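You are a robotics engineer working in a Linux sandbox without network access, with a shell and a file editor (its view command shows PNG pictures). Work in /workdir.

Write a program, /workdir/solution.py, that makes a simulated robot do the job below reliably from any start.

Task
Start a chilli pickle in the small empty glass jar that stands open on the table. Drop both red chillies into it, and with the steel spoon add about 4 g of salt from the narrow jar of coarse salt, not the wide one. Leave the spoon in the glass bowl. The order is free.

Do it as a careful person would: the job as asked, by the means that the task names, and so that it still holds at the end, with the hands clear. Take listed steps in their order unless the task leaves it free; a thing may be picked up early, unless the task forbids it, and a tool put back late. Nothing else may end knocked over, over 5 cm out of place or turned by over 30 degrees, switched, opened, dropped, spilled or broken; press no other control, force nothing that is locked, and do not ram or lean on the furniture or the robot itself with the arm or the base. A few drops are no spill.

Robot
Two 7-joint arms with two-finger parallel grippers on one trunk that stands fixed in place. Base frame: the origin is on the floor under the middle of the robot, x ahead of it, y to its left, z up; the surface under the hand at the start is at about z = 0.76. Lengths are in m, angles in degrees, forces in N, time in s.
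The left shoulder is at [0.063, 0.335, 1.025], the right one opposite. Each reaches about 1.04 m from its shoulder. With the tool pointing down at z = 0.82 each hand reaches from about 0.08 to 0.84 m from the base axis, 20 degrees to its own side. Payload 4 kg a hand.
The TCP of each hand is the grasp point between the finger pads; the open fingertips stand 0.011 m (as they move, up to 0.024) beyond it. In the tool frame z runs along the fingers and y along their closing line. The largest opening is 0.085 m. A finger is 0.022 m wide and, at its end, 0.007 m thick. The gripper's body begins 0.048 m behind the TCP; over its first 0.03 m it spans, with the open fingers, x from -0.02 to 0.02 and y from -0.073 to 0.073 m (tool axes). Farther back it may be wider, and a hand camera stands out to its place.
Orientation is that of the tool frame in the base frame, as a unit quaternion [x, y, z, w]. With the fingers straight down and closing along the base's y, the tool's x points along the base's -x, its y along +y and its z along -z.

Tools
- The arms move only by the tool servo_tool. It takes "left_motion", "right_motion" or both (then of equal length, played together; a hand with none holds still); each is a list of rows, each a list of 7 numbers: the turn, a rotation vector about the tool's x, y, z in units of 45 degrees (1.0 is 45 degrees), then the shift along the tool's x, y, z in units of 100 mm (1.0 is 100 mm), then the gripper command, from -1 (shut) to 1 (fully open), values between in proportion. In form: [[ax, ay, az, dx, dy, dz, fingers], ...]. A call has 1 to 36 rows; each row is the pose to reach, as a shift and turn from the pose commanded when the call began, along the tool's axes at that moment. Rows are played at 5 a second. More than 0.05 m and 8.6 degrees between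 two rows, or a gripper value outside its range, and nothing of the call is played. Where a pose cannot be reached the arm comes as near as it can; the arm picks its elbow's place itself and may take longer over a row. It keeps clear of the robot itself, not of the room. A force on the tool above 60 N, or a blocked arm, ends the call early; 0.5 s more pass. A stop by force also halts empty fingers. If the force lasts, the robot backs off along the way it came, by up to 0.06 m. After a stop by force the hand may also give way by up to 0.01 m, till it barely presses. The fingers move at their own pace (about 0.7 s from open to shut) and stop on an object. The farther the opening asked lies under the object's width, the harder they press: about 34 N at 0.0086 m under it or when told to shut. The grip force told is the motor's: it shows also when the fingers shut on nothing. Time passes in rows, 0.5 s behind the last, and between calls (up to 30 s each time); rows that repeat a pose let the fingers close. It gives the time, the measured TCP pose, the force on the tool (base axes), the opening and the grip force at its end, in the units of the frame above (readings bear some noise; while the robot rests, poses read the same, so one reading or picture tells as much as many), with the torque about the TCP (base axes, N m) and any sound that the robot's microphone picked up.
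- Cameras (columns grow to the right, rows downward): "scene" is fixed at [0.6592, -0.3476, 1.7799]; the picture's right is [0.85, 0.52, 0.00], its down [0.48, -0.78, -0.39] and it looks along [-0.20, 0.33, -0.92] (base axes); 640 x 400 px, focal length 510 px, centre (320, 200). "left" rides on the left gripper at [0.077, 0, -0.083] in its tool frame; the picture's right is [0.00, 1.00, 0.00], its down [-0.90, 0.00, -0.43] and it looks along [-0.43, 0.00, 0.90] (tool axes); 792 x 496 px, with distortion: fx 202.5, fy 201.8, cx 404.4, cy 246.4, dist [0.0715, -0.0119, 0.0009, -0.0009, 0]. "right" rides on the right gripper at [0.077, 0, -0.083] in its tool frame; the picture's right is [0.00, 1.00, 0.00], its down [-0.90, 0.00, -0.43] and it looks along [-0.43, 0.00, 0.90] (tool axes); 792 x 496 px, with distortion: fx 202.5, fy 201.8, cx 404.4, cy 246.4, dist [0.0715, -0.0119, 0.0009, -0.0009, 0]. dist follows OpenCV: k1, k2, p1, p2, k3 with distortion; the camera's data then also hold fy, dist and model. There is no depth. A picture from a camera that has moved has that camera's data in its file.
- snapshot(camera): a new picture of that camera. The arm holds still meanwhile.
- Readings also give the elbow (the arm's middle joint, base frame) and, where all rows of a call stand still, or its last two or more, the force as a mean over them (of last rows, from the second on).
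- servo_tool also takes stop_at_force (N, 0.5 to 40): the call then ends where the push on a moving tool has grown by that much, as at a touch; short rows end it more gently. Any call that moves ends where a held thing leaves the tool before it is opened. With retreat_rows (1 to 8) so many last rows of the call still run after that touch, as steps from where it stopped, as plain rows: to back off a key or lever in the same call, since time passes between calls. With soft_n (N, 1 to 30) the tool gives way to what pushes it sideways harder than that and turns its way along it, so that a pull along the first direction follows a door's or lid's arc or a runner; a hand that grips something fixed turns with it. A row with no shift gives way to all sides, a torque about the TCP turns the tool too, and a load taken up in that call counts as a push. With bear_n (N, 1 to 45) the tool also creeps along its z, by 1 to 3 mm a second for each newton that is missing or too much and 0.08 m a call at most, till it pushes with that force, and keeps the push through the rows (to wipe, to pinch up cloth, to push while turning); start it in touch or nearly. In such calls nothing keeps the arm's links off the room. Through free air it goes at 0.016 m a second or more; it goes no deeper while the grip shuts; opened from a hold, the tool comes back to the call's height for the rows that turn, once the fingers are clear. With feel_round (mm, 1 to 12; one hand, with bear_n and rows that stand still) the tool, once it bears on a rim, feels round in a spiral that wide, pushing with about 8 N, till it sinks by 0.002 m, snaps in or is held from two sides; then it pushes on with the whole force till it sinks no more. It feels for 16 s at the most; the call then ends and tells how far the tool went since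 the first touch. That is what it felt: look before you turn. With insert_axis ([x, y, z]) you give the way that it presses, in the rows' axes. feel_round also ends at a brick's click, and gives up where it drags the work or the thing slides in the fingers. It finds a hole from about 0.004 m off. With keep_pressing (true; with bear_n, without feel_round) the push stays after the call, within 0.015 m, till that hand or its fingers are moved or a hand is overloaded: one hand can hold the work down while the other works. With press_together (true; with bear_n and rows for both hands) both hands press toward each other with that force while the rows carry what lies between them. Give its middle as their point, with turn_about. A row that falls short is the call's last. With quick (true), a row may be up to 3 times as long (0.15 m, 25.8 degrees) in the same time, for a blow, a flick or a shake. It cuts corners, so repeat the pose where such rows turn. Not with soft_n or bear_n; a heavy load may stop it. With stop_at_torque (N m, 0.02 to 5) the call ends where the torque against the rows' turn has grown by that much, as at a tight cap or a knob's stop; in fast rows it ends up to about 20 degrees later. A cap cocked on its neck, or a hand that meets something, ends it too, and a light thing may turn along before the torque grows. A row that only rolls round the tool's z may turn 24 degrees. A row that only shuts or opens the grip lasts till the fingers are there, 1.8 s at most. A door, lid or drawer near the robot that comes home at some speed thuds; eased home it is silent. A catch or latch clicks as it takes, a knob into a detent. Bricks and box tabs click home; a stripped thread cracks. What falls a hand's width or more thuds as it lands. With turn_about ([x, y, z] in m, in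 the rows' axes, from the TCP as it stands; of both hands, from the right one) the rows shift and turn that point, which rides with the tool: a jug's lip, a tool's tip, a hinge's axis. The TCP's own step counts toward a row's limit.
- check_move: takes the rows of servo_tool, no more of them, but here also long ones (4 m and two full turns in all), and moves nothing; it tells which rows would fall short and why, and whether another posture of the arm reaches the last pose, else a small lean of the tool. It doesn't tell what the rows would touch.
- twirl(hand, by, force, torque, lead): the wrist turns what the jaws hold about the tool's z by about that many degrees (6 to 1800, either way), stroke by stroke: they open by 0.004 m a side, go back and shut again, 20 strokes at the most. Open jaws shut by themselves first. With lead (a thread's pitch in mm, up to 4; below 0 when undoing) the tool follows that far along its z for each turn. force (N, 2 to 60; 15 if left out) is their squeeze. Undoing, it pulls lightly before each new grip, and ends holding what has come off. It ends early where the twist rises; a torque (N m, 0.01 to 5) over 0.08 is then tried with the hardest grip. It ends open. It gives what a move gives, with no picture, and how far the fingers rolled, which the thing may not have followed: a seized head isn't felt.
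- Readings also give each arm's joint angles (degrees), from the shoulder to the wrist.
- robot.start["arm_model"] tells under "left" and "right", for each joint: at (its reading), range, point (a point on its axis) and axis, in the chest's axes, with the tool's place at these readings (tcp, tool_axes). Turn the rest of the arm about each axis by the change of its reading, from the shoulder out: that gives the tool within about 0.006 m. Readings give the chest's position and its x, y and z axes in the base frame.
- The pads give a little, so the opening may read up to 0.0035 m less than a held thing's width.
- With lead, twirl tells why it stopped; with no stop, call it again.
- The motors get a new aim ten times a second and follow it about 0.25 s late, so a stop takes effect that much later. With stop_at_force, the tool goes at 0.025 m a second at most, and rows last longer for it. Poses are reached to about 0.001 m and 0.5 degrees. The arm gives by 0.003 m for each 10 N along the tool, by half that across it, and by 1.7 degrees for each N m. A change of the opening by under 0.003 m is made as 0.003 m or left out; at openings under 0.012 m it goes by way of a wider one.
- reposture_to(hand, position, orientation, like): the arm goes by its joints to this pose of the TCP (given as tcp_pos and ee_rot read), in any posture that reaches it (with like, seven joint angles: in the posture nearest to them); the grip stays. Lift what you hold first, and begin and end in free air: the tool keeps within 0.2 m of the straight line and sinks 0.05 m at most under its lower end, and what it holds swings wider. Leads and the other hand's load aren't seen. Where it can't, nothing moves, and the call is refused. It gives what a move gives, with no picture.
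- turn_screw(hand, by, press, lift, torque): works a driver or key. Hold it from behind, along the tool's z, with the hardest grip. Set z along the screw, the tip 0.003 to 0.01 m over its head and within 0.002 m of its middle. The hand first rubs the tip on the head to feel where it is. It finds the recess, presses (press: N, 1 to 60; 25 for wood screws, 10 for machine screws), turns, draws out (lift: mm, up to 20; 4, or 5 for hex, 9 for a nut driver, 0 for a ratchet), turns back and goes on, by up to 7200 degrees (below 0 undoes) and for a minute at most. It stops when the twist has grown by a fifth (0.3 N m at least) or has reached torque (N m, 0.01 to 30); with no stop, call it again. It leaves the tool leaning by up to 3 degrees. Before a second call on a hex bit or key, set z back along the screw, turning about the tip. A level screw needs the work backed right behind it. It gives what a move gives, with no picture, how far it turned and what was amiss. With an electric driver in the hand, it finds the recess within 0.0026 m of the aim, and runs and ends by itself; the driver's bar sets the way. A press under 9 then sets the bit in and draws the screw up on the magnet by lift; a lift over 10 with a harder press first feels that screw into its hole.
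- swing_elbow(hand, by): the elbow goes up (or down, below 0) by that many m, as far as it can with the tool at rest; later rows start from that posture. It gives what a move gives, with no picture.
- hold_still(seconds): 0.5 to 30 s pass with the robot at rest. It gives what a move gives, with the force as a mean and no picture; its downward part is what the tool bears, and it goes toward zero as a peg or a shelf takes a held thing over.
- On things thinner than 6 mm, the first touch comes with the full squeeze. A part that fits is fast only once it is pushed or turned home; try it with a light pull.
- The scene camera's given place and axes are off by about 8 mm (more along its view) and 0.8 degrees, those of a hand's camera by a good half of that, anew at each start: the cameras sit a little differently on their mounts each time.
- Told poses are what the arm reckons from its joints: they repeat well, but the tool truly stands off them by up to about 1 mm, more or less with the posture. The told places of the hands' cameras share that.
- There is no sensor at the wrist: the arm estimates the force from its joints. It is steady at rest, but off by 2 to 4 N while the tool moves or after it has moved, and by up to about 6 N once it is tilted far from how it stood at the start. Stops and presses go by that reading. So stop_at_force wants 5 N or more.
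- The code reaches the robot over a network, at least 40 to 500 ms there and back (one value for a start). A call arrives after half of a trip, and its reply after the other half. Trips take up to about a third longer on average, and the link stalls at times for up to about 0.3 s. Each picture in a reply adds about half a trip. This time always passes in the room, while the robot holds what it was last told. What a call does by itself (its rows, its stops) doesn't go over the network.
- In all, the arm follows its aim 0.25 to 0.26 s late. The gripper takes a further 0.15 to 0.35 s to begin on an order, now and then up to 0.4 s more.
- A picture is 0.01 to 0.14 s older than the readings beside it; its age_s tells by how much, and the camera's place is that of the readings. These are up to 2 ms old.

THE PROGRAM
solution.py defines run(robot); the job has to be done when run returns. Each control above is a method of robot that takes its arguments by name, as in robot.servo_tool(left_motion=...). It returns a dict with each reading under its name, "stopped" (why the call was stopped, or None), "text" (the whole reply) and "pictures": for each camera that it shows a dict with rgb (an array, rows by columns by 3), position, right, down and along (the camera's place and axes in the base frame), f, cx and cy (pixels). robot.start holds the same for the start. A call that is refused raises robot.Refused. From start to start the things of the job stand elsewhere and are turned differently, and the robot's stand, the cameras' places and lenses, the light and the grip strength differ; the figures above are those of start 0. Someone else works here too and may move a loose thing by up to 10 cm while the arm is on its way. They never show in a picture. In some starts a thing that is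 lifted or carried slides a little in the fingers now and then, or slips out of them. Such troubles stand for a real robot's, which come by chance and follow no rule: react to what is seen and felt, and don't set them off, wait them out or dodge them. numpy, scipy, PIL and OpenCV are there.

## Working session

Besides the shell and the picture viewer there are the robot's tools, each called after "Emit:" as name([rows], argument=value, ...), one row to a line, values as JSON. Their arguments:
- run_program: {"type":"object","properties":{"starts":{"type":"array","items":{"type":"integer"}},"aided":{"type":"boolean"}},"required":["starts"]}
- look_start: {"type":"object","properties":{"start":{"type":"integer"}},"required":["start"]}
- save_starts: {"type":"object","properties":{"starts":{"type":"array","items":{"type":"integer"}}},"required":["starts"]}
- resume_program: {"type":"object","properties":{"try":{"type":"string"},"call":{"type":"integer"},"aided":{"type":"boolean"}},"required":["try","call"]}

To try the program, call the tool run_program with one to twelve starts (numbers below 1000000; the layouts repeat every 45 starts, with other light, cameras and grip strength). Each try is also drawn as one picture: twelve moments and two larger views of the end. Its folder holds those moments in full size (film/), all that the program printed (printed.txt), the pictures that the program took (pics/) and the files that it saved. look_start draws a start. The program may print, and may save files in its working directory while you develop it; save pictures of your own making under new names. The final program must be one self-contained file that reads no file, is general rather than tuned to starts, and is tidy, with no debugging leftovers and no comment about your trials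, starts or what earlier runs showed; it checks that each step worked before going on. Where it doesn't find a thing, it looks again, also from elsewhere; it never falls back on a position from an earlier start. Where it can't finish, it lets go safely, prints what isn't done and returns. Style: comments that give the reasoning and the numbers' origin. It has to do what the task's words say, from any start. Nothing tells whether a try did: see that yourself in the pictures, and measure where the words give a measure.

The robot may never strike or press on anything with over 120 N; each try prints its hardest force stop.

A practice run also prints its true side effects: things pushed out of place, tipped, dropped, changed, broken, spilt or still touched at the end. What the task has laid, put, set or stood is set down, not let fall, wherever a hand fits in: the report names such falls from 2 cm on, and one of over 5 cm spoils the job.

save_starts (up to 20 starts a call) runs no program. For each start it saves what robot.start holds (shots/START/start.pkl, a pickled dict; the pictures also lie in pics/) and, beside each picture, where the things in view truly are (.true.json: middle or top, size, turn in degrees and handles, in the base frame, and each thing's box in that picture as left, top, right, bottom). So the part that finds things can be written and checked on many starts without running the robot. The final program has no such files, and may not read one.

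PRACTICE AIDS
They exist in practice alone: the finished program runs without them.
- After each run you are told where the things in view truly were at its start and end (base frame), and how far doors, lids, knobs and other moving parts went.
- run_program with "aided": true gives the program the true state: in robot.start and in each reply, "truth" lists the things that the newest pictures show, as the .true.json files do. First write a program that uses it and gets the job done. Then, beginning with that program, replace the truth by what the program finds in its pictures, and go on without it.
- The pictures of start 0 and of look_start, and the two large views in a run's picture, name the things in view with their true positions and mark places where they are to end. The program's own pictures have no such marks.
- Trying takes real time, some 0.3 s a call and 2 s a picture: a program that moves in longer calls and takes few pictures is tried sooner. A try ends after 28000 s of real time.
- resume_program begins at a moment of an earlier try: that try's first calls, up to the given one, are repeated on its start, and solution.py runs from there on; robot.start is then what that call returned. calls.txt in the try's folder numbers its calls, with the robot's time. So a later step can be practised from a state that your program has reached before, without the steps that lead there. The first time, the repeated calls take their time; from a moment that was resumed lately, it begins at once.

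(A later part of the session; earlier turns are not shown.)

Emit:
run_program(starts=[18,21,28,29,0,4,6,47], aided=true)

```text
start 18: the program ran to its end; ended at 446 s after 241 calls; force stops 0; side effects: none; picture: runs/021_start18/film.png
truly, at the start (base frame, m): chilli middle [0.618, -0.205, 0.763], turned -62.0 degrees; empty jar middle [0.996, 0.13, 0.819], turned -10.0 degrees; chilli middle [0.835, -0.459, 0.764], turned 97.0 degrees; spoon middle [0.794, 0.172, 0.8], turned 58.0 degrees; salt jar middle [1.008, 0.481, 0.821], turned 98.0 degrees; glass bowl middle [0.764, 0.139, 0.787], turned -45.0 degrees; lemon wedge middle [0.491, 0.247, 0.77], turned -53.0 degrees; lemon wedge middle [0.523, 0.214, 0.77], turned -40.0 degrees; lemon wedge middle [0.511, 0.271, 0.771], turned -46.0 degrees; lemon wedge middle [0.545, 0.236, 0.771], turned -43.0 degrees; steel plate middle [0.52, 0.244, 0.77], turned -45.0 degrees; lemon wedge middle [0.531, 0.291, 0.77], turned -38.0 degrees; lemon wedge middle [0.566, 0.257, 0.77], turned -55.0 degrees
truly, at the end (base frame, m): chilli middle [1.014, 0.114, 0.808], turned -104.0 degrees; empty jar middle [1.0, 0.11, 0.82], turned -16.0 degrees; chilli middle [0.999, 0.105, 0.792], turned 129.0 degrees; spoon middle [0.755, 0.099, 0.799], turned -100.0 degrees; salt jar middle [0.955, 0.46, 0.821], turned 104.0 degrees; glass bowl middle [0.763, 0.14, 0.787], turned -46.0 degrees; leafy twig middle [0.814, 0.082, 0.766], turned -45.0 degrees; red pepper spike middle [1.092, -0.038, 0.77], turned -45.0 degrees; turmeric end middle [1.119, 0.193, 0.765], turned -45.0 degrees; ginger slice middle [0.772, -0.019, 0.768], turned 165.0 degrees; ginger slice middle [0.791, -0.045, 0.767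], turned 95.0 degrees; chopping board middle [1.173, 0.081, 0.764], turned -47.0 degrees; white saucer middle [0.767, -0.039, 0.769], turned -45.0 degrees; chopstick middle [1.187, 0.076, 0.77], turned -83.0 degrees; turmeric slice middle [0.86, -0.125, 0.773], turned -125.0 degrees; chopstick middle [1.178, 0.025, 0.77], turned -86.0 degrees
Trying again: the spoon slipped out of the left hand.
Trying again: the salt jar slipped out of the left hand.
Trying again: the right arm cannot change its posture (it found no way there; nothing moved).
In the jar: about 3.8 g of salt and 2 red chillies.

start 21: the program ran to its end; ended at 295 s after 148 calls; force stops 0; side effects: none; picture: runs/021_start21/film.png
truly, at the start (base frame, m): chilli middle [0.413, -0.184, 0.763], turned 68.0 degrees; empty jar middle [0.684, -0.184, 0.819], turned 80.0 degrees; chilli middle [0.299, -0.198, 0.764], turned 133.0 degrees; spoon middle [0.733, 0.21, 0.8], turned 13.0 degrees; salt jar middle [0.847, 0.328, 0.821], turned -36.0 degrees; glass bowl middle [0.688, 0.208, 0.787], turned -90.0 degrees; chilli middle [0.559, -0.153, 0.764], turned -90.0 degrees; turmeric slice middle [0.547, -0.064, 0.767], turned 50.0 degrees; chilli middle [0.559, -0.223, 0.763], turned -95.0 degrees; turmeric slice middle [0.569, -0.047, 0.773], turned -170.0 degrees; turmeric slice middle [0.576, -0.072, 0.769], turned -20.0 degrees; blue saucer middle [0.565, -0.055, 0.769], turned -90.0 degrees; turmeric slice middle [0.567, -0.05, 0.768], turned -90.0 degrees; turmeric slice middle [0.552, -0.03, 0.768], turned 120.0 degrees; chilli middle [0.558, -0.285, 0.763], turned -89.0 degrees; candle middle [0.54, 0.215, 0.782], turned -90.0 degrees
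truly, at the end (base frame, m): chilli middle [0.683, -0.181, 0.796], turned 84.0 degrees; empty jar middle [0.684, -0.184, 0.819], turned 80.0 degrees; chilli middle [0.689, -0.182, 0.792], turned 122.0 degrees; spoon middle [0.666, 0.176, 0.799], turned -124.0 degrees; salt jar middle [0.847, 0.328, 0.821], turned -35.0 degrees; glass bowl middle [0.69, 0.21, 0.787], turned -90.0 degrees; chilli middle [0.559, -0.223, 0.763], turned -95.0 degrees; chilli middle [0.559, -0.153, 0.764], turned -90.0 degrees; chilli middle [0.558, -0.285, 0.763], turned -89.0 degrees; lemon wedge middle [0.632, 0.431, 0.77], turned -100.0 degrees; turmeric slice middle [0.576, -0.072, 0.769], turned -20.0 degrees; lemon wedge middle [0.602, 0.431, 0.771], turned -88.0 degrees; turmeric slice middle [0.547, -0.064, 0.767], turned 50.0 degrees; turmeric slice middle [0.569, -0.047, 0.773], turned -170.0 degrees; blue saucer middle [0.565, -0.055, 0.769], turned -90.0 degrees; turmeric slice middle [0.567, -0.05, 0.768], turned -90.0 degrees
In the jar: about 4.5 g of salt and 2 red chillies.

start 28: the program ran to its end; ended at 515 s after 270 calls; force stops 0; side effects: none; picture: runs/021_start28/film.png
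truly, at the start (base frame, m): chilli middle [0.399, 0.081, 0.763], turned 116.0 degrees; empty jar middle [0.644, -0.06, 0.819], turned -39.0 degrees; chilli middle [0.302, -0.256, 0.764], turned -81.0 degrees; spoon middle [0.683, 0.16, 0.8], turned 13.0 degrees; salt jar middle [0.978, 0.25, 0.821], turned -162.0 degrees; glass bowl middle [0.638, 0.158, 0.787], turned -90.0 degrees; candle middle [0.49, 0.165, 0.782], turned -90.0 degrees; ginger slice middle [0.504, 0.047, 0.773], turned -170.0 degrees; ginger slice middle [0.502, 0.048, 0.768], turned -90.0 degrees; ginger slice middle [0.533, 0.04, 0.768], turned 120.0 degrees; ginger slice middle [0.499, 0.019, 0.768], turned -20.0 degrees; white saucer middle [0.515, 0.03, 0.769], turned -90.0 degrees; lemon wedge middle [0.521, 0.381, 0.77], turned -85.0 degrees; ginger slice middle [0.527, 0.009, 0.767], turned 50.0 degrees; lemon wedge middle [0.552, 0.381, 0.771], turned -88.0 degrees; leafy twig middle [0.634, 0.082, 0.766], turned -90.0 degrees
truly, at the end (base frame, m): chilli middle [0.641, -0.067, 0.796], turned 38.0 degrees; empty jar middle [0.644, -0.06, 0.819], turned -39.0 degrees; chilli middle [0.649, -0.06, 0.792], turned -129.0 degrees; spoon middle [0.607, 0.144, 0.799], turned -155.0 degrees; salt jar middle [0.976, 0.25, 0.821], turned -172.0 degrees; glass bowl middle [0.644, 0.161, 0.787], turned -91.0 degrees; turmeric slice middle [0.519, -0.097, 0.773], turned -170.0 degrees; turmeric slice middle [0.526, -0.122, 0.769], turned -20.0 degrees; turmeric slice middle [0.517, -0.1, 0.768], turned -90.0 degrees; blue saucer middle [0.515, -0.105, 0.769], turned -90.0 degrees; turmeric slice middle [0.497, -0.114, 0.767], turned 50.0 degrees; turmeric slice middle [0.502, -0.08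, 0.768], turned 120.0 degrees; chilli middle [0.509, -0.203, 0.764], turned -90.0 degrees; ginger slice middle [0.527, 0.009, 0.767], turned 50.0 degrees; steel bowl middle [0.83, 0.445, 0.815], turned -90.0 degrees; ginger slice middle [0.499, 0.019, 0.768], turned -20.0 degrees
In the jar: about 3.9 g of salt and 2 red chillies.

start 29: the program ran to its end; ended at 398 s after 246 calls; force stops 0; side effects: none; picture: runs/021_start29/film.png
truly, at the start (base frame, m): chilli middle [0.318, 0.094, 0.763], turned -4.0 degrees; empty jar middle [0.783, 0.048, 0.819], turned 115.0 degrees; chilli middle [0.246, -0.108, 0.764], turned 172.0 degrees; spoon middle [0.683, 0.21, 0.8], turned 13.0 degrees; salt jar middle [0.871, 0.185, 0.821], turned 77.0 degrees; glass bowl middle [0.638, 0.208, 0.787], turned -90.0 degrees; candle middle [0.49, 0.215, 0.782], turned -90.0 degrees; lemon wedge middle [0.521, 0.431, 0.77], turned -85.0 degrees; lemon wedge middle [0.552, 0.431, 0.771], turned -88.0 degrees; ginger slice middle [0.504, 0.097, 0.773], turned -170.0 degrees; lemon wedge middle [0.582, 0.431, 0.77], turned -100.0 degrees; ginger slice middle [0.502, 0.098, 0.768], turned -90.0 degrees; steel plate middle [0.54, 0.455, 0.77], turned -90.0 degrees; lemon wedge middle [0.522, 0.477, 0.77], turned -98.0 degrees; ginger slice middle [0.533, 0.09, 0.768], turned 120.0 degrees; lemon wedge middle [0.553, 0.48, 0.771], turned -91.0 degrees
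truly, at the end (base frame, m): chilli middle [0.784, 0.045, 0.796], turned 5.0 degrees; empty jar middle [0.784, 0.049, 0.819], turned 117.0 degrees; chilli middle [0.784, 0.056, 0.799], turned 55.0 degrees; spoon middle [0.619, 0.176, 0.799], turned -124.0 degrees; salt jar middle [0.871, 0.185, 0.821], turned 76.0 degrees; glass bowl middle [0.64, 0.211, 0.787], turned -91.0 degrees; leafy twig middle [0.634, 0.132, 0.766], turned -90.0 degrees; ginger slice middle [0.533, 0.09, 0.768], turned 120.0 degrees; ginger slice middle [0.527, 0.059, 0.767], turned 50.0 degrees; ginger slice middle [0.504, 0.097, 0.773], turned -170.0 degrees; white saucer middle [0.515, 0.08, 0.769], turned -90.0 degrees; ginger slice middle [0.502, 0.098, 0.768], turned -90.0 degrees; ginger slice middle [0.499, 0.069, 0.768], turned -20.0 degrees; chopping board middle [0.887, -0.123, 0.764], turned -92.0 degrees; turmeric slice middle [0.519, -0.047, 0.773], turned -170.0 degrees; candle middle [0.49, 0.215, 0.782], turned -90.0 degrees
Trying again: the left hand was stopped (stopped in row 5 (left hand): the arm was blocked (hand on the other arm); the commanded pose is now the measured one).
In the jar: about 4.2 g of salt and 2 red chillies.

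start 0: the program ran to its end; ended at 261 s after 143 calls; force stops 0; side effects: none; picture: runs/021_start0/film.png
truly, at the start (base frame, m): chilli middle [0.407, -0.336, 0.763], turned -3.0 degrees; empty jar middle [0.629, -0.146, 0.819], turned -7.0 degrees; chilli middle [0.33, -0.187, 0.764], turned 115.0 degrees; spoon middle [0.683, 0.11, 0.8], turned 13.0 degrees; salt jar middle [0.82, 0.041, 0.821], turned 2.0 degrees; glass bowl middle [0.638, 0.108, 0.787], turned -90.0 degrees; candle middle [0.49, 0.115, 0.782], turned -90.0 degrees; ginger slice middle [0.504, -0.003, 0.773], turned -170.0 degrees; ginger slice middle [0.502, -0.002, 0.768], turned -90.0 degrees; chilli middle [0.509, -0.253, 0.764], turned -90.0 degrees; ginger slice middle [0.499, -0.031, 0.768], turned -20.0 degrees; chilli middle [0.509, -0.323, 0.763], turned -95.0 degrees; white saucer middle [0.515, -0.02, 0.769], turned -90.0 degrees; ginger slice middle [0.533, -0.01, 0.768], turned 120.0 degrees; turmeric slice middle [0.497, -0.164, 0.767], turned 50.0 degrees; turmeric slice middle [0.519, -0.147, 0.773], turned -170.0 degrees
truly, at the end (base frame, m): chilli middle [0.625, -0.143, 0.796], turned 96.0 degrees; empty jar middle [0.629, -0.146, 0.819], turned -7.0 degrees; chilli middle [0.632, -0.146, 0.791], turned 170.0 degrees; spoon middle [0.6, 0.094, 0.799], turned -158.0 degrees; salt jar middle [0.82, 0.039, 0.821], turned 0.0 degrees; glass bowl middle [0.639, 0.108, 0.787], turned -90.0 degrees; leafy twig middle [0.634, 0.032, 0.766], turned -90.0 degrees; turmeric slice middle [0.519, -0.147, 0.773], turned -170.0 degrees; turmeric slice middle [0.497, -0.164, 0.767], turned 50.0 degrees; turmeric slice middle [0.526, -0.172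, 0.769], turned -20.0 degrees; turmeric slice middle [0.517, -0.15, 0.768], turned -90.0 degrees; blue saucer middle [0.515, -0.155, 0.769], turned -90.0 degrees; turmeric slice middle [0.502, -0.13, 0.768], turned 120.0 degrees; chilli middle [0.509, -0.253, 0.764], turned -90.0 degrees; ginger slice middle [0.533, -0.01, 0.768], turned 120.0 degrees; candle middle [0.49, 0.115, 0.782], turned -90.0 degrees
In the jar: about 4.0 g of salt and 2 red chillies.

start 4: the program ran to its end; ended at 368 s after 182 calls; force stops 0; side effects: none; picture: runs/021_start4/film.png
truly, at the start (base frame, m): chilli middle [0.252, -0.004, 0.763], turned 149.0 degrees; empty jar middle [0.664, 0.085, 0.819], turned 146.0 degrees; chilli middle [0.261, -0.267, 0.764], turned -72.0 degrees; spoon middle [0.683, 0.26, 0.8], turned 13.0 degrees; salt jar middle [0.982, 0.264, 0.821], turned -75.0 degrees; glass bowl middle [0.638, 0.258, 0.787], turned -90.0 degrees; candle middle [0.49, 0.265, 0.782], turned -90.0 degrees; chilli middle [0.509, -0.103, 0.764], turned -90.0 degrees; turmeric slice middle [0.497, -0.014, 0.767], turned 50.0 degrees; ginger slice middle [0.504, 0.147, 0.773], turned -170.0 degrees; turmeric slice middle [0.519, 0.003, 0.773], turned -170.0 degrees; ginger slice middle [0.502, 0.148, 0.768], turned -90.0 degrees; turmeric slice middle [0.526, -0.022, 0.769], turned -20.0 degrees; chilli middle [0.509, -0.173, 0.763], turned -95.0 degrees; turmeric slice middle [0.502, 0.02, 0.768], turned 120.0 degrees; blue saucer middle [0.515, -0.005, 0.769], turned -90.0 degrees
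truly, at the end (base frame, m): chilli middle [0.663, 0.086, 0.797], turned -121.0 degrees; empty jar middle [0.662, 0.085, 0.819], turned 119.0 degrees; chilli middle [0.663, 0.077, 0.793], turned 151.0 degrees; spoon middle [0.368, -0.007, 0.762], turned -63.0 degrees; salt jar middle [0.982, 0.263, 0.821], turned -69.0 degrees; glass bowl middle [0.641, 0.262, 0.787], turned -91.0 degrees; chilli middle [0.509, -0.103, 0.764], turned -90.0 degrees; chilli middle [0.509, -0.173, 0.763], turned -95.0 degrees; chilli middle [0.508, -0.235, 0.763], turned -89.0 degrees; turmeric slice middle [0.497, -0.014, 0.767], turned 50.0 degrees; turmeric slice middle [0.526, -0.022, 0.769], turned -20.0 degrees; turmeric slice middle [0.519, 0.003, 0.773], turned -170.0 degrees; blue saucer middle [0.515, -0.005, 0.769], turned -90.0 degrees; turmeric slice middle [0.517, 0.0, 0.768], turned -90.0 degrees; turmeric slice middle [0.502, 0.02, 0.768], turned 120.0 degrees; ginger slice middle [0.532, 0.14, 0.768], turned 120.0 degrees
Trying again: the right arm cannot change its posture (it found no way there; nothing moved).
Trying again: the right arm cannot change its posture (it found no way there; nothing moved).
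Not done: leave the spoon in the glass bowl (the right arm cannot change its posture (it found no way there; nothing moved)).
In the jar: about 3.9 g of salt and 2 red chillies.

start 6: the program ran to its end; ended at 295 s after 172 calls; force stops 0; side effects: none; picture: runs/021_start6/film.png
truly, at the start (base frame, m): chilli middle [0.272, -0.059, 0.763], turned 114.0 degrees; empty jar middle [0.783, -0.034, 0.819], turned 82.0 degrees; chilli middle [0.304, -0.275, 0.764], turned 122.0 degrees; spoon middle [0.683, 0.11, 0.8], turned 13.0 degrees; salt jar middle [0.954, 0.12, 0.821], turned -77.0 degrees; glass bowl middle [0.638, 0.108, 0.787], turned -90.0 degrees; candle middle [0.49, 0.115, 0.782], turned -90.0 degrees; lemon wedge middle [0.521, 0.331, 0.77], turned -85.0 degrees; ginger slice middle [0.504, -0.003, 0.773], turned -170.0 degrees; lemon wedge middle [0.552, 0.331, 0.771], turned -88.0 degrees; ginger slice middle [0.502, -0.002, 0.768], turned -90.0 degrees; lemon wedge middle [0.582, 0.331, 0.77], turned -100.0 degrees; lemon wedge middle [0.522, 0.377, 0.77], turned -98.0 degrees; ginger slice middle [0.533, -0.01, 0.768], turned 120.0 degrees; steel plate middle [0.54, 0.355, 0.77], turned -90.0 degrees; white saucer middle [0.515, -0.02, 0.769], turned -90.0 degrees
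truly, at the end (base frame, m): chilli middle [0.799, -0.028, 0.807], turned 115.0 degrees; empty jar middle [0.785, -0.034, 0.819], turned 57.0 degrees; chilli middle [0.787, -0.043, 0.792], turned 167.0 degrees; spoon middle [0.625, 0.069, 0.799], turned -114.0 degrees; salt jar middle [0.954, 0.12, 0.821], turned -76.0 degrees; glass bowl middle [0.639, 0.109, 0.787], turned -90.0 degrees; turmeric end middle [0.928, -0.105, 0.765], turned -90.0 degrees; red pepper spike middle [0.744, -0.25, 0.77], turned -90.0 degrees; chopping board middle [0.887, -0.223, 0.764], turned -92.0 degrees; leafy twig middle [0.634, 0.032, 0.766], turned -90.0 degrees; chopstick middle [0.893, -0.236, 0.77], turned -128.0 degrees; chopstick middle [0.85, -0.265, 0.77], turned -131.0 degrees; steel bowl middle [0.83, 0.395, 0.815], turned -90.0 degrees; green pepper spike middle [0.972, -0.24, 0.774], turned -90.0 degrees; ginger slice middle [0.533, -0.01, 0.768], turned 120.0 degrees; orange lid middle [1.072, -0.222, 0.889], turned -104.0 degrees
In the jar: about 3.7 g of salt and 2 red chillies.

start 47: the program ran to its end; ended at 313 s after 156 calls; force stops 0; side effects: none; picture: runs/021_start47/film.png
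truly, at the start (base frame, m): chilli middle [0.373, -0.046, 0.763], turned -18.0 degrees; empty jar middle [0.686, -0.063, 0.819], turned 106.0 degrees; chilli middle [0.266, -0.33, 0.764], turned -121.0 degrees; spoon middle [0.683, 0.11, 0.8], turned 13.0 degrees; salt jar middle [0.926, 0.122, 0.821], turned 40.0 degrees; glass bowl middle [0.638, 0.108, 0.787], turned -90.0 degrees; candle middle [0.49, 0.115, 0.782], turned -90.0 degrees; ginger slice middle [0.504, -0.003, 0.773], turned -170.0 degrees; ginger slice middle [0.502, -0.002, 0.768], turned -90.0 degrees; ginger slice middle [0.533, -0.01, 0.768], turned 120.0 degrees; white saucer middle [0.515, -0.02, 0.769], turned -90.0 degrees; ginger slice middle [0.499, -0.031, 0.768], turned -20.0 degrees; lemon wedge middle [0.521, 0.331, 0.77], turned -85.0 degrees; lemon wedge middle [0.552, 0.331, 0.771], turned -88.0 degrees; ginger slice middle [0.527, -0.041, 0.767], turned 50.0 degrees; leafy twig middle [0.634, 0.032, 0.766], turned -90.0 degrees
truly, at the end (base frame, m): chilli middle [0.687, -0.058, 0.796], turned -39.0 degrees; empty jar middle [0.686, -0.059, 0.819], turned 88.0 degrees; chilli middle [0.678, -0.065, 0.802], turned -131.0 degrees; spoon middle [0.622, 0.073, 0.799], turned -113.0 degrees; salt jar middle [0.927, 0.122, 0.821], turned 51.0 degrees; glass bowl middle [0.64, 0.11, 0.787], turned -91.0 degrees; ginger slice middle [0.527, -0.041, 0.767], turned 50.0 degrees; ginger slice middle [0.533, -0.01, 0.768], turned 120.0 degrees; turmeric slice middle [0.519, -0.147, 0.773], turned -170.0 degrees; leafy twig middle [0.623, 0.053, 0.766], turned -75.0 degrees; white saucer middle [0.515, -0.02, 0.769], turned -90.0 degrees; turmeric slice middle [0.517, -0.15, 0.768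], turned -90.0 degrees; ginger slice middle [0.499, -0.031, 0.768], turned -20.0 degrees; turmeric slice middle [0.526, -0.172, 0.769], turned -20.0 degrees; turmeric slice middle [0.502, -0.13, 0.768], turned 120.0 degrees; blue saucer middle [0.515, -0.155, 0.769], turned -90.0 degrees
In the jar: about 3.9 g of salt and 2 red chillies.
```

```bash
cd /workdir; grep -v "      pic" runs/021_start4/log.txt | cut -c1-190 | tail -60; grep -n -E "lay_spoon|show_spoon|reposture|lay_down" runs/021_start4/moves.txt | cut -c1-260 | tail -30
```

```text
   LOAD True 0.9 172.5
   scooped 0.064 heap 0.0622
   held spoon 0.075 [  0.0023   0.0002  -0.0068 -10.0957  -0.5978] 0.42 [-0.0272  0.006   0.1586]
   LOAD False 0.29 178.3
   shed 51.0
   check empty jar [0.6545 0.115  0.878 ] [-0.0096  0.0111  0.    ] 0.31 dip 30 [[0.654, 0.129, 0.819]]
   wider [0.6528 0.1299 0.878 ] 0.44
   check empty jar [0.6526 0.1301 0.878 ] [-0.0002  0.0002  0.    ] 0.43 dip 27 [[0.654, 0.129, 0.819]]
   wider [0.6526 0.1301 0.878 ] 0.43
   check empty jar [0.6508 0.131  0.878 ] [-0.0018  0.0008  0.    ] 0.54 dip 35 [[0.652, 0.131, 0.819]]
   top view [0.6428 0.1403 0.878 ] 0.74 [[0.644, 0.14, 0.819]]
   counted 9.11 trust 0.00
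   SALT load 0.29 spooned 3.92 total 3.86 197.3
STEP add the salt 197.3
   held jar [ 0.0656 -0.0005 -0.0239 19.5475] 0.51 [0.51, 0.51, 0.2, 0.51, 0.21, 0.32, 0.29]
   held jar [ 0.0652 -0.0001 -0.0233 19.3467] 0.53 [0.53, 0.53, 0.47, 0.47, 0.53, 0.26, 0.21]
   set down True None [-0.02762497  0.00726292 -0.00027837] [-3.1, 0.3, -1.0]
   check salt jar [0.9813 0.2624 0.8835] [ 0.0005 -0.0002  0.0011] 0.75 dip 42 [[0.982, 0.263, 0.821]]
STEP put the salt jar back 227.0
   held spoon 0.189 [  0.0055   0.0001  -0.0075 -15.5656  -1.0726] 0.45 [-0.0395  0.0073  0.1543]
   BARRED right the right arm cannot change its posture (it found no way there; nothing moved) None
MISHAP the right arm cannot change its posture (it found no way there; nothing moved) 240.0 None [array([0.52, 0.33, 1.05]), array([ 0.598, -0.124,  1.05 ])]
   held spoon 0.187 [  0.0052   0.0002  -0.0058 -15.5064  -0.7185] 0.5 [-0.0397  0.0063  0.156 ]
   BARRED right the right arm cannot change its posture (it found no way there; nothing moved) None
MISHAP the right arm cannot change its posture (it found no way there; nothing moved) 251.6 None [array([0.52, 0.33, 1.05]), array([ 0.596, -0.122,  1.05 ])]
   held spoon 0.188 [  0.0051   0.0001  -0.0055 -15.5459  -0.6953] 0.5 [-0.0399  0.0062  0.1563]
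   BARRED right the right arm cannot change its posture (it found no way there; nothing moved) None
MISHAP the right arm cannot change its posture (it found no way there; nothing moved) 263.1 None [array([0.52, 0.33, 1.05]), array([ 0.595, -0.123,  1.05 ])]
STEP leave the spoon in the glass bowl 263.1
   pinch plans [(np.float64(14.1), 'left')]
   cand [ 0.264 -0.263  0.766] len 0.069 w 0.0096 str 2.80
   pod [ 0.2621 -0.2595  0.7645] [array([ 0.2633, -0.261 ,  0.7645])] (0.0, (1, 0, 0)) [[0.252, -0.004, 0.763], [0.261, -0.267, 0.764], [0.508, -0.235, 0.763], [0.509, -0.173, 0.763], [0.509
   grasp left chilli 0.0104 31.9 [-1.9, 0.6, 1.0] 275.8
   check empty jar [0.6532 0.139  0.878 ] [ 0.0104 -0.0013  0.    ] 0.12 dip 57 [[0.611, 0.158, 0.819]]
   wider [0.6109 0.1574 0.878 ] 0.65
   check empty jar [0.6104 0.1584 0.878 ] [-0.0005  0.001   0.    ] 0.65 dip 63 [[0.61, 0.159, 0.819]]
   check empty jar [0.6067 0.1628 0.878 ] [-0.0036  0.0044  0.    ] 0.65 dip 64 [[0.607, 0.163, 0.819]]
   check empty jar [0.6066 0.163  0.878 ] [-0.0001  0.0002  0.    ] 0.64 dip 66 [[0.607, 0.163, 0.819]]
   check empty jar [0.6056 0.1607 0.878 ] [-0.0011 -0.0023  0.    ] 0.76 dip 66 [[0.606, 0.161, 0.819]]
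   dropped 0 368 [[0.252, -0.004, 0.763], [0.607, 0.154, 0.793]]
   pinch plans [(np.float64(10.4), 'left')]
   cand [ 0.25  -0.007  0.766] len 0.068 w 0.0093 str 2.93
   pod [ 0.2488 -0.0078  0.7645] [array([ 0.2495, -0.0071,  0.7645])] (0.0, (-1, 0, 0)) [[0.252, -0.004, 0.763], [0.607, 0.151, 0.793], [0.508, -0.235, 0.763]]
   grasp left chilli 0.0092 31.1 [-1.5, 1.6, 0.1] 308.0
   check empty jar [0.6041 0.1614 0.878 ] [-0.0015  0.0007  0.    ] 0.74 dip 57 [[0.604, 0.161, 0.819]]
   check empty jar [0.6042 0.1617 0.878 ] [0.0001 0.0004 0.    ] 0.66 dip 64 [[0.604, 0.162, 0.819]]
   check empty jar [0.6029 0.1629 0.878 ] [-0.0013  0.0012  0.    ] 0.69 dip 66 [[0.603, 0.164, 0.819]]
   dropped 0 477 [[0.604, 0.165, 0.797], [0.604, 0.156, 0.793]]
   check empty jar [0.6024 0.164  0.878 ] [-0.0005  0.0011  0.    ] 0.72 dip 64 [[0.602, 0.164, 0.819]]
   dropped 0 491 [[0.604, 0.166, 0.797], [0.603, 0.157, 0.793]]
STEP drop both red chillies in 328.9
   check salt jar [0.9813 0.2618 0.8835] [ 0.     -0.0005  0.    ] 0.71 dip 65 [[0.982, 0.263, 0.821]]
   trail salt jar [1. 1. 1.] 0.0023 [[0.982, 0.263, 0.821]]
   check empty jar [0.6012 0.164  0.878 ] [-0.0012  0.      0.    ] 0.71 dip 65 [[0.602, 0.164, 0.819]]
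   trail empty jar [17.  2. 28.  0.  2. 12. 36.  1.  6.  0.  3.  2.  0.  2.  1.  1.] 0.1005 [[0.602, 0.164, 0.819]]
   check empty jar [0.6039 0.1626 0.878 ] [ 0.0027 -0.0014  0.    ] 0.67 dip 78 [[0.603, 0.163, 0.819]]
   grasp left empty jar 0.0056 30.6 [-0.9, 1.0, 0.9] 347.5
   check empty jar [0.6619 0.085  0.878 ] [-0.0008  0.0001 -0.0008] 0.7 dip 78 [[0.662, 0.085, 0.819]]
STEP leave the jars where they stood 356.1
STEP clear the hands 367.6
21:70.0 servo_tool ['rise', 'show_spoon', 'add_salt'] ('right', 2, [0.5561, 0.1839, 0.96], [18, 49, -43, 109, -23, -43, -45], 0.0015, [0.9, -0.7, -1.8]) None ["right joints allow a turn about the tool's z of: [260.0, -360.0]"]
22:74.3 servo_tool ['reach', 'go_best', 'show_spoon'] ('right', 15, [0.6014, -0.1151, 1.0176], [-37, 57, -44, 101, -72, 53, 54], 0.0015, [0.3, 0.3, -2.2]) None ["right joints allow a turn about the tool's z of: [230.0, -230.0]"]
70:229.5 servo_tool ['reach', 'go_best', 'show_spoon'] ('right', 4, [0.5982, -0.1248, 1.0184], [-12, 43, -2, 113, -101, 78, 68], 0.0015, [0.6, -1.1, -2.4]) None ["right joints allow a turn about the tool's z of: [240.0, -110.0]"]
75:241.1 servo_tool ['reach', 'go_best', 'show_spoon'] ('right', 1, [0.596, -0.1222, 1.0186], [-11, 42, -4, 119, -109, 78, 74], 0.0015, [1.1, -0.7, 0.1]) None ["right joints allow a turn about the tool's z of: [260.0, -100.0]"]
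80:252.7 servo_tool ['reach', 'go_best', 'show_spoon'] ('right', 1, [0.5956, -0.1238, 1.0184], [-12, 42, -3, 119, -108, 77, 74], 0.0015, [0.5, -1.6, -1.1]) None ["right joints allow a turn about the tool's z of: [260.0, -100.0]"]
122:359.4 servo_tool ['reach', 'go_best', 'lay_down'] ('right', 8, [0.4014, -0.065, 0.9472], [-6, 45, -4, 113, -67, 79, 72], 0.0015, [0.4, -1.4, -2.5]) None ["right joints allow a turn about the tool's z of: [250.0, -230.0]"]
123:361.2 servo_tool ['lay_down', 'let_go', 'insist'] ('right', 5, [0.4011, -0.0652, 0.8373], [-7, 61, -5, 111, -69, 74, 85], 0.0015, [-0.7, -0.3, -1.3]) None ["right joints allow a turn about the tool's z of: [260.0, -210.0]"]
124:363.1 servo_tool ['lay_down', 'let_go', 'insist'] ('right', 5, [0.4018, -0.0651, 0.8171], [-6, 64, -4, 110, -69, 74, 87], 0.0015, [0.0, -0.3, -1.9]) None ["right joints allow a turn about the tool's z of: [270.0, -200.0]"]
125:364.5 servo_tool ['fingers', 'release', 'lay_down'] ('right', 1, [0.4015, -0.0649, 0.8171], [-6, 64, -4, 110, -69, 74, 87], 0.0239, [-0.3, -0.4, -1.7]) None ["right joints allow a turn about the tool's z of: [270.0, -200.0]"]
126:366.2 servo_tool ['lay_down', 'let_go', 'insist'] ('right', 4, [0.4172, -0.1307, 0.8861], [-12, 54, 0, 108, -61, 82, 78], 0.0239, [-1.7, -0.5, -3.2]) None ["right joints allow a turn about the tool's z of: [260.0, -210.0]"]
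```

View /workdir/runs/021_start4/film.png

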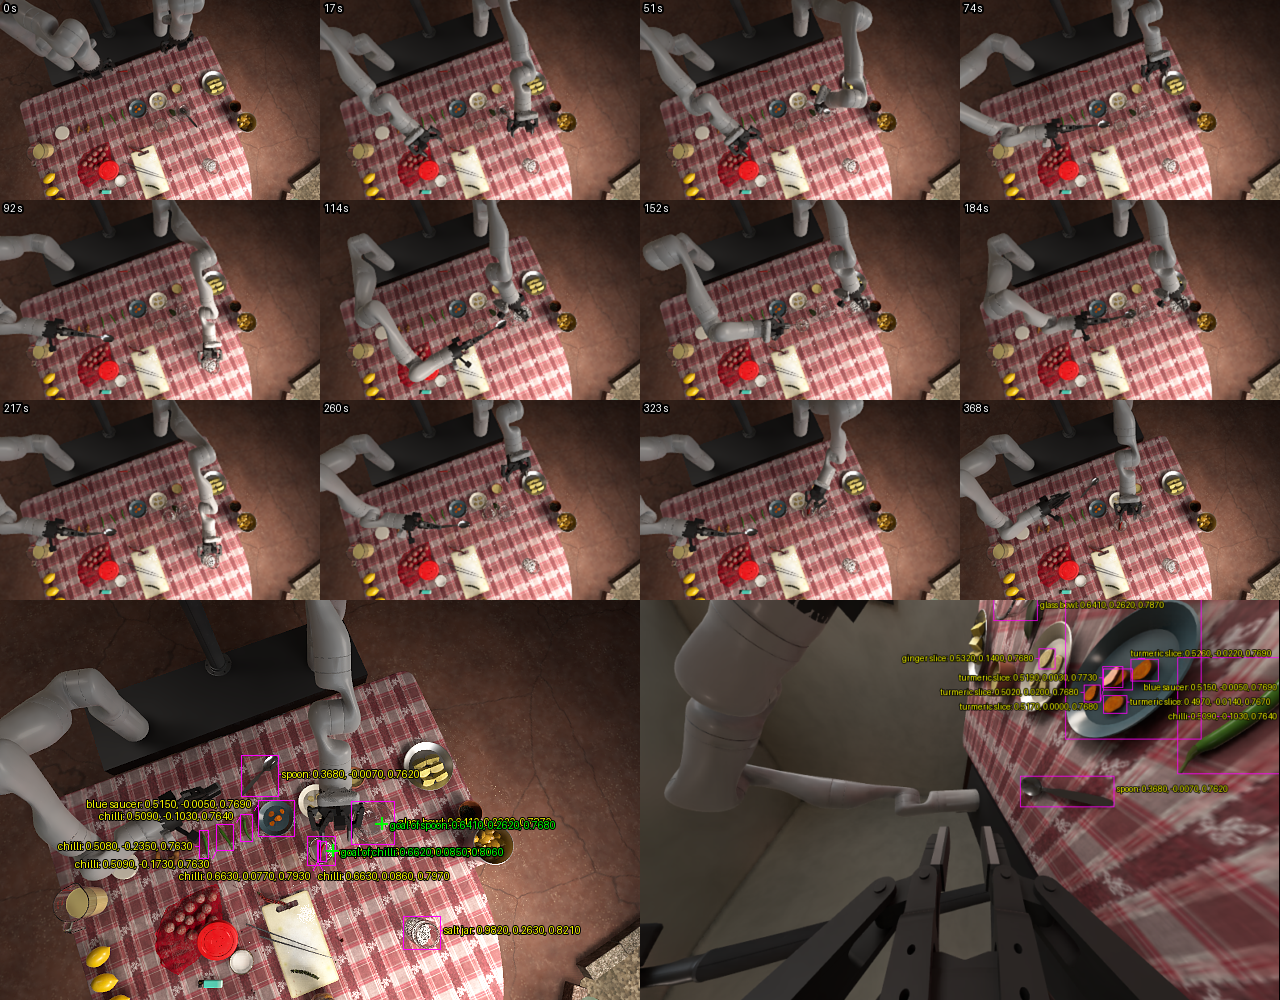

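```bash
cd /workdir && grep -v -E "      pic|held spoon|held jar|camera in|cand" runs/021_start18/log.txt | cut -c1-190 | head -120
```

```text
salt jar [1.009  0.4823 0.8835] 0.28
glass bowl [0.7637 0.138  0.8114] 0.57
empty jar [0.9965 0.1289 0.878 ] 0.45
   spoon [51.1051  6.4819  0.0585  0.0005] 0.48
STEP look over the table 15.6
   check glass bowl [0.7635 0.139  0.8114] [-0.0002  0.001   0.    ] 0.62 dip 88 [[0.764, 0.139, 0.787]]
   spoon [51.092   4.8191  0.0666 -0.0006] 0.36
   grasp left spoon 0.0132 23.8 [0.7, 0.3, 0.6] 36.5
MISHAP the spoon slipped out of the left hand 45.2 None [array([0.781, 0.05 , 0.856]), array([ 0.68, -0.17,  1.02])]
   check glass bowl [0.7646 0.1375 0.8114] [ 0.001  -0.0015  0.    ] 0.65 dip 65 [[0.764, 0.139, 0.787]]
   spoon [296.117    4.0041   0.0568  -0.0001] 0.53
   elbow left [-0.01  -0.078  0.02 ] [ -2.  49. -12.  61. -19.  54.  65.] (np.float64(0.00040314167293418535), np.float64(0.15215264094981226)) 55.3
   check glass bowl [0.7638 0.1378 0.8114] [-0.0007  0.0003  0.    ] 0.68 dip 88 [[0.764, 0.139, 0.787]]
   spoon [296.4      3.9195   0.0579  -0.0002] 0.45
   grasp left spoon 0.0129 24.1 [1.8, -2.1, -0.4] 60.4
   elbow left [0.063 0.121 0.042] [ 42.  47.  21.  75.  28.  40. -75.] (np.float64(0.00047093411686902455), np.float64(0.12434639462957334)) 73.1
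   check glass bowl [0.763  0.1381 0.8114] [-0.0009  0.0003  0.    ] 0.59 dip 80 [[0.763, 0.138, 0.787]]
   spoon [20.3588  4.0258  0.0568 -0.0003] 0.36
   grasp left spoon 0.0129 24.2 [1.3, -2.6, 2.0] 78.0
   elbow right [-0.001  0.124  0.061] [ -2.  68.  -7.  57. -70.  68. 120.] (np.float64(0.0012114876440896005), np.float64(0.19777856770390118)) 97.8
   check glass bowl [0.7627 0.139  0.8114] [-0.0002  0.0009  0.    ] 0.65 dip 38 [[0.763, 0.138, 0.787]]
   spoon [260.6614   2.9975   0.0601   0.0005] 0.4
   grasp right spoon 0.0015 17.3 [-1.0, -2.7, -1.4] 103.2
   elbow left [-0.003  0.161  0.065] [  9.  61.  21.  74. -31. -21.   5.] (np.float64(0.000587208469335492), np.float64(0.07126302376612288)) 120.4
   check salt jar [1.0086 0.4811 0.8835] [-0.0003 -0.0011  0.    ] 0.52 dip 41 [[1.008, 0.481, 0.821]]
   check salt jar [1.0076 0.481  0.8835] [-0.0011 -0.0001  0.    ] 0.51 dip 34 [[1.008, 0.481, 0.821]]
   grasp left salt jar 0.0741 23.7 [0.3, -2.2, 0.9] 126.2
MISHAP the salt jar slipped out of the left hand 132.9 None [array([0.944, 0.457, 0.926]), array([ 0.571, -0.28 ,  1.05 ])]
   check salt jar [1.0001 0.4708 0.8835] [-0.0075 -0.0102  0.    ] 0.01 dip 40 [[0.954, 0.463, 0.821]]
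   wider [1.018  0.5078 0.8835] 0.11
   again salt jar [0.7276 0.201  0.    ] 0.0 [[0.954, 0.463, 0.821]]
   again salt jar [0.9535 0.4625 0.    ] 0.43 [[0.954, 0.463, 0.821]]
   elbow left [0.02  0.155 0.058] [ 14.  59.  14.  79. -66. -34.  34.] (np.float64(0.00032053909550278705), np.float64(0.26543823526823196)) 146.1
   check salt jar [0.9537 0.4628 0.8835] [0.0004 0.0006 0.    ] 0.76 dip 41 [[0.954, 0.463, 0.821]]
   check salt jar [0.9538 0.463  0.8835] [0.0002 0.0002 0.    ] 0.63 dip 33 [[0.954, 0.463, 0.821]]
   grasp left salt jar 0.0756 23.9 [0.9, -1.1, 1.4] 156.1
   stations [0.1 0.1 0.2 1.  1.3 1.7] [0.7  0.1  1.03] 0
   BARRED right the right hand has no clear way to the place None
   BARRED right the right hand has no clear way to the place None
   LOAD False 0.08 177.8
   LOAD True 1.73 184.1
   scooped 0.072 heap 0.0686
   LOAD True 6.69 189.4
   scooped 0.0734 heap 0.0618
   LOAD False 3.07 194.1
   shed 40.91
   check empty jar [0.9956 0.1269 0.878 ] [-0.0009 -0.002   0.    ] 0.68 dip 31 [[0.996, 0.13, 0.819]]
   check empty jar [0.9956 0.1274 0.878 ] [0.     0.0006 0.    ] 0.68 dip 35 [[0.996, 0.13, 0.819]]
   SALT load 3.07 spooned 3.07 total 3.07 208.1
   elbow right [0.092 0.319 0.307] [ -74.   72.  -90.  110. -173.  -24.  160.] (np.float64(0.001220655561573345), np.float64(0.10876927651488703)) 215.2
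   LOAD False 0.08 231.7
   LOAD True 0.39 237.0
   scooped 0.0634 heap 0.0627
   LOAD True 0.69 242.3
   scooped 0.0639 heap 0.0629
   LATE right 0.0031 0.4 248.7
   check empty jar [0.9843 0.1213 0.878 ] [-0.0113 -0.0062  0.    ] 0.13 dip 31 [[1.016, 0.158, 0.819]]
   wider [1.0149 0.154  0.878 ] 0.67
   check empty jar [1.0151 0.1543 0.878 ] [0.0002 0.0003 0.    ] 0.65 dip 27 [[1.016, 0.158, 0.819]]
   check empty jar [1.0157 0.1553 0.878 ] [0.0006 0.0011 0.    ] 0.63 dip 36 [[1.017, 0.158, 0.819]]
   SALT load 0.69 spooned 3.76 total 3.76 258.1
STEP add the salt 258.1
   elbow right [0.092 0.318 0.307] [ -74.   73.  -91.  110. -170.  -24.  158.] (np.float64(0.0006164414002969378), np.float64(0.33646386602222533)) 264.9
   elbow left [0.    0.169 0.107] [  17.   64.   36.   60.   66.   15. -108.] (np.float64(0.00041084540844962727), np.float64(0.32197523913516396)) 277.2
   LATE left 0.005 0.2 284.4
   set down True None [-0.01000248 -0.00575561  0.00292262] [-1.8, -2.3, 4.6]
   LATE left 0.0043 0.6 291.1
   check salt jar [0.9546 0.4609 0.8835] [ 0.0016 -0.0006 -0.0017] 0.74 dip 40 [[0.955, 0.46, 0.821]]
STEP put the salt jar back 293.8
   elbow right [0.041 0.3   0.335] [ -52.   87.  -88.  109. -176.  -12.  175.] (np.float64(0.001292034851812779), np.float64(0.4815926162990799)) 299.5
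   BARRED right the right arm cannot change its posture (it found no way there; nothing moved) None
MISHAP the right arm cannot change its posture (it found no way there; nothing moved) 309.1 None [array([0.52 , 0.33 , 1.048]), array([ 0.596, -0.121,  1.051])]
   elbow right [0.037 0.307 0.252] [ -20.   44.  -16.  118. -106.   69.   76.] (np.float64(0.0012355711370422501), np.float64(0.26724267743856917)) 316.6
   check glass bowl [0.763  0.1383 0.8114] [ 0.0002 -0.0007  0.    ] 0.7 dip 38 [[0.763, 0.14, 0.787]]
   check glass bowl [0.7622 0.141  0.8114] [-0.0008  0.0027  0.    ] 0.67 dip 40 [[0.763, 0.14, 0.787]]
   spoon [259.1383   0.5166   0.0605   0.0003] 0.43
STEP leave the spoon in the glass bowl 333.2
   pinch plans [(np.float64(31.5), 'left'), (np.float64(1012.5), 'right')]
   pod [ 0.6184 -0.2066  0.7645] [array([ 0.6216, -0.2033,  0.7645])] (15.0, (1, 0, -15)) [[0.618, -0.205, 0.763], [0.835, -0.459, 0.764]]
   grasp left chilli 0.0093 24.2 [2.2, -1.2, 1.1] 346.0
   check empty jar [1.0245 0.1629 0.878 ] [0.0088 0.0076 0.    ] 0.05 dip 56 [[1.023, 0.183, 0.819]]
   wider [1.022  0.1827 0.878 ] 0.68
   check empty jar [1.0222 0.1826 0.878 ] [ 0.0003 -0.0002  0.    ] 0.67 dip 58 [[1.023, 0.183, 0.819]]
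   check empty jar [1.0233 0.1829 0.878 ] [0.001  0.0003 0.    ] 0.65 dip 62 [[1.023, 0.183, 0.819]]
   check empty jar [1.0223 0.183  0.878 ] [-0.001   0.0002  0.    ] 0.69 dip 65 [[1.023, 0.183, 0.819]]
   dropped 0 408 [[1.037, 0.184, 0.808], [0.835, -0.459, 0.764]]
   pinch plans [(np.float64(1024.3), 'right')]
   pod [ 0.8331 -0.4645  0.7645] [array([ 0.8342, -0.4644,  0.7645])] (7.5, (1, 15, 0)) [[1.037, 0.184, 0.808], [0.835, -0.459, 0.764], [1.021, -0.301, 0.763], [0.977, -0.257, 0.763]]
   LATE right 0.0032 0.3 376.2
   grasp right chilli 0.0096 23.8 [-0.1, -0.9, 1.5] 377.3
   LATE right 0.0034 0.1 384.6
   pinch plans [(np.float64(12.3), 'left'), (np.float64(1012.2), 'right')]
   pod [0.5    0.     0.7655] [array([ 0.5015, -0.0033,  0.7645])] (0.0, (1, 0, 0)) [[1.037, 0.184, 0.808], [0.498, 0.001, 0.764]]
   grasp left chilli 0.0099 23.7 [0.0, -1.5, 4.3] 405.6
   check empty jar [1.0224 0.1827 0.878 ] [ 0.0001 -0.0004  0.    ] 0.68 dip 56 [[1.023, 0.183, 0.819]]
   check empty jar [1.0225 0.1825 0.878 ] [ 0.0001 -0.0002  0.    ] 0.58 dip 62 [[1.023, 0.183, 0.819]]
   check empty jar [1.022  0.1829 0.878 ] [-0.0005  0.0004  0.    ] 0.71 dip 65 [[1.023, 0.183, 0.819]]
   dropped 0 718 [[1.037, 0.184, 0.808], [1.022, 0.178, 0.792]]
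STEP drop both red chillies in 421.1
   elbow left [ 0.004 -0.087  0.022] [-17.  41. -18.  63.  20.  37. -12.] (np.float64(0.0006918645856315751), np.float64(0.33623103055915765)) 425.6
   check salt jar [0.9546 0.4607 0.8835] [-0.     -0.0002  0.    ] 0.76 dip 64 [[0.955, 0.46, 0.821]]
   trail salt jar [2. 2. 0.] 0.0029 [[0.955, 0.46, 0.821]]
   check empty jar [1.0228 0.1828 0.878 ] [ 0.0008 -0.      0.    ] 0.68 dip 64 [[1.023, 0.183, 0.819]]
   trail empty jar [33.  0.  1. 28.  0.  1.  1.  0.  0.  1.  1.] 0.0617 [[1.023, 0.183, 0.819]]
   LATE left 0.0042 0.6 430.1
   check empty jar [1.0223 0.1824 0.878 ] [-0.0005 -0.0004  0.    ] 0.65 dip 70 [[1.023, 0.183, 0.819]]
   LATE left 0.0038 0.2 433.5
   grasp left empty jar 0.006 23.5 [-0.9, -3.5, 2.1] 438.7
   check empty jar [0.9994 0.1164 0.878 ] [ 0.0033 -0.0102 -0.0003] 0.61 dip 72 [[0.999, 0.115, 0.82]]
   check empty jar [0.9977 0.1133 0.878 ] [-0.0017 -0.0031  0.    ] 0.49 dip 72 [[0.999, 0.112, 0.82]]
STEP leave the jars where they stood 445.1
STEP clear the hands 445.1
```

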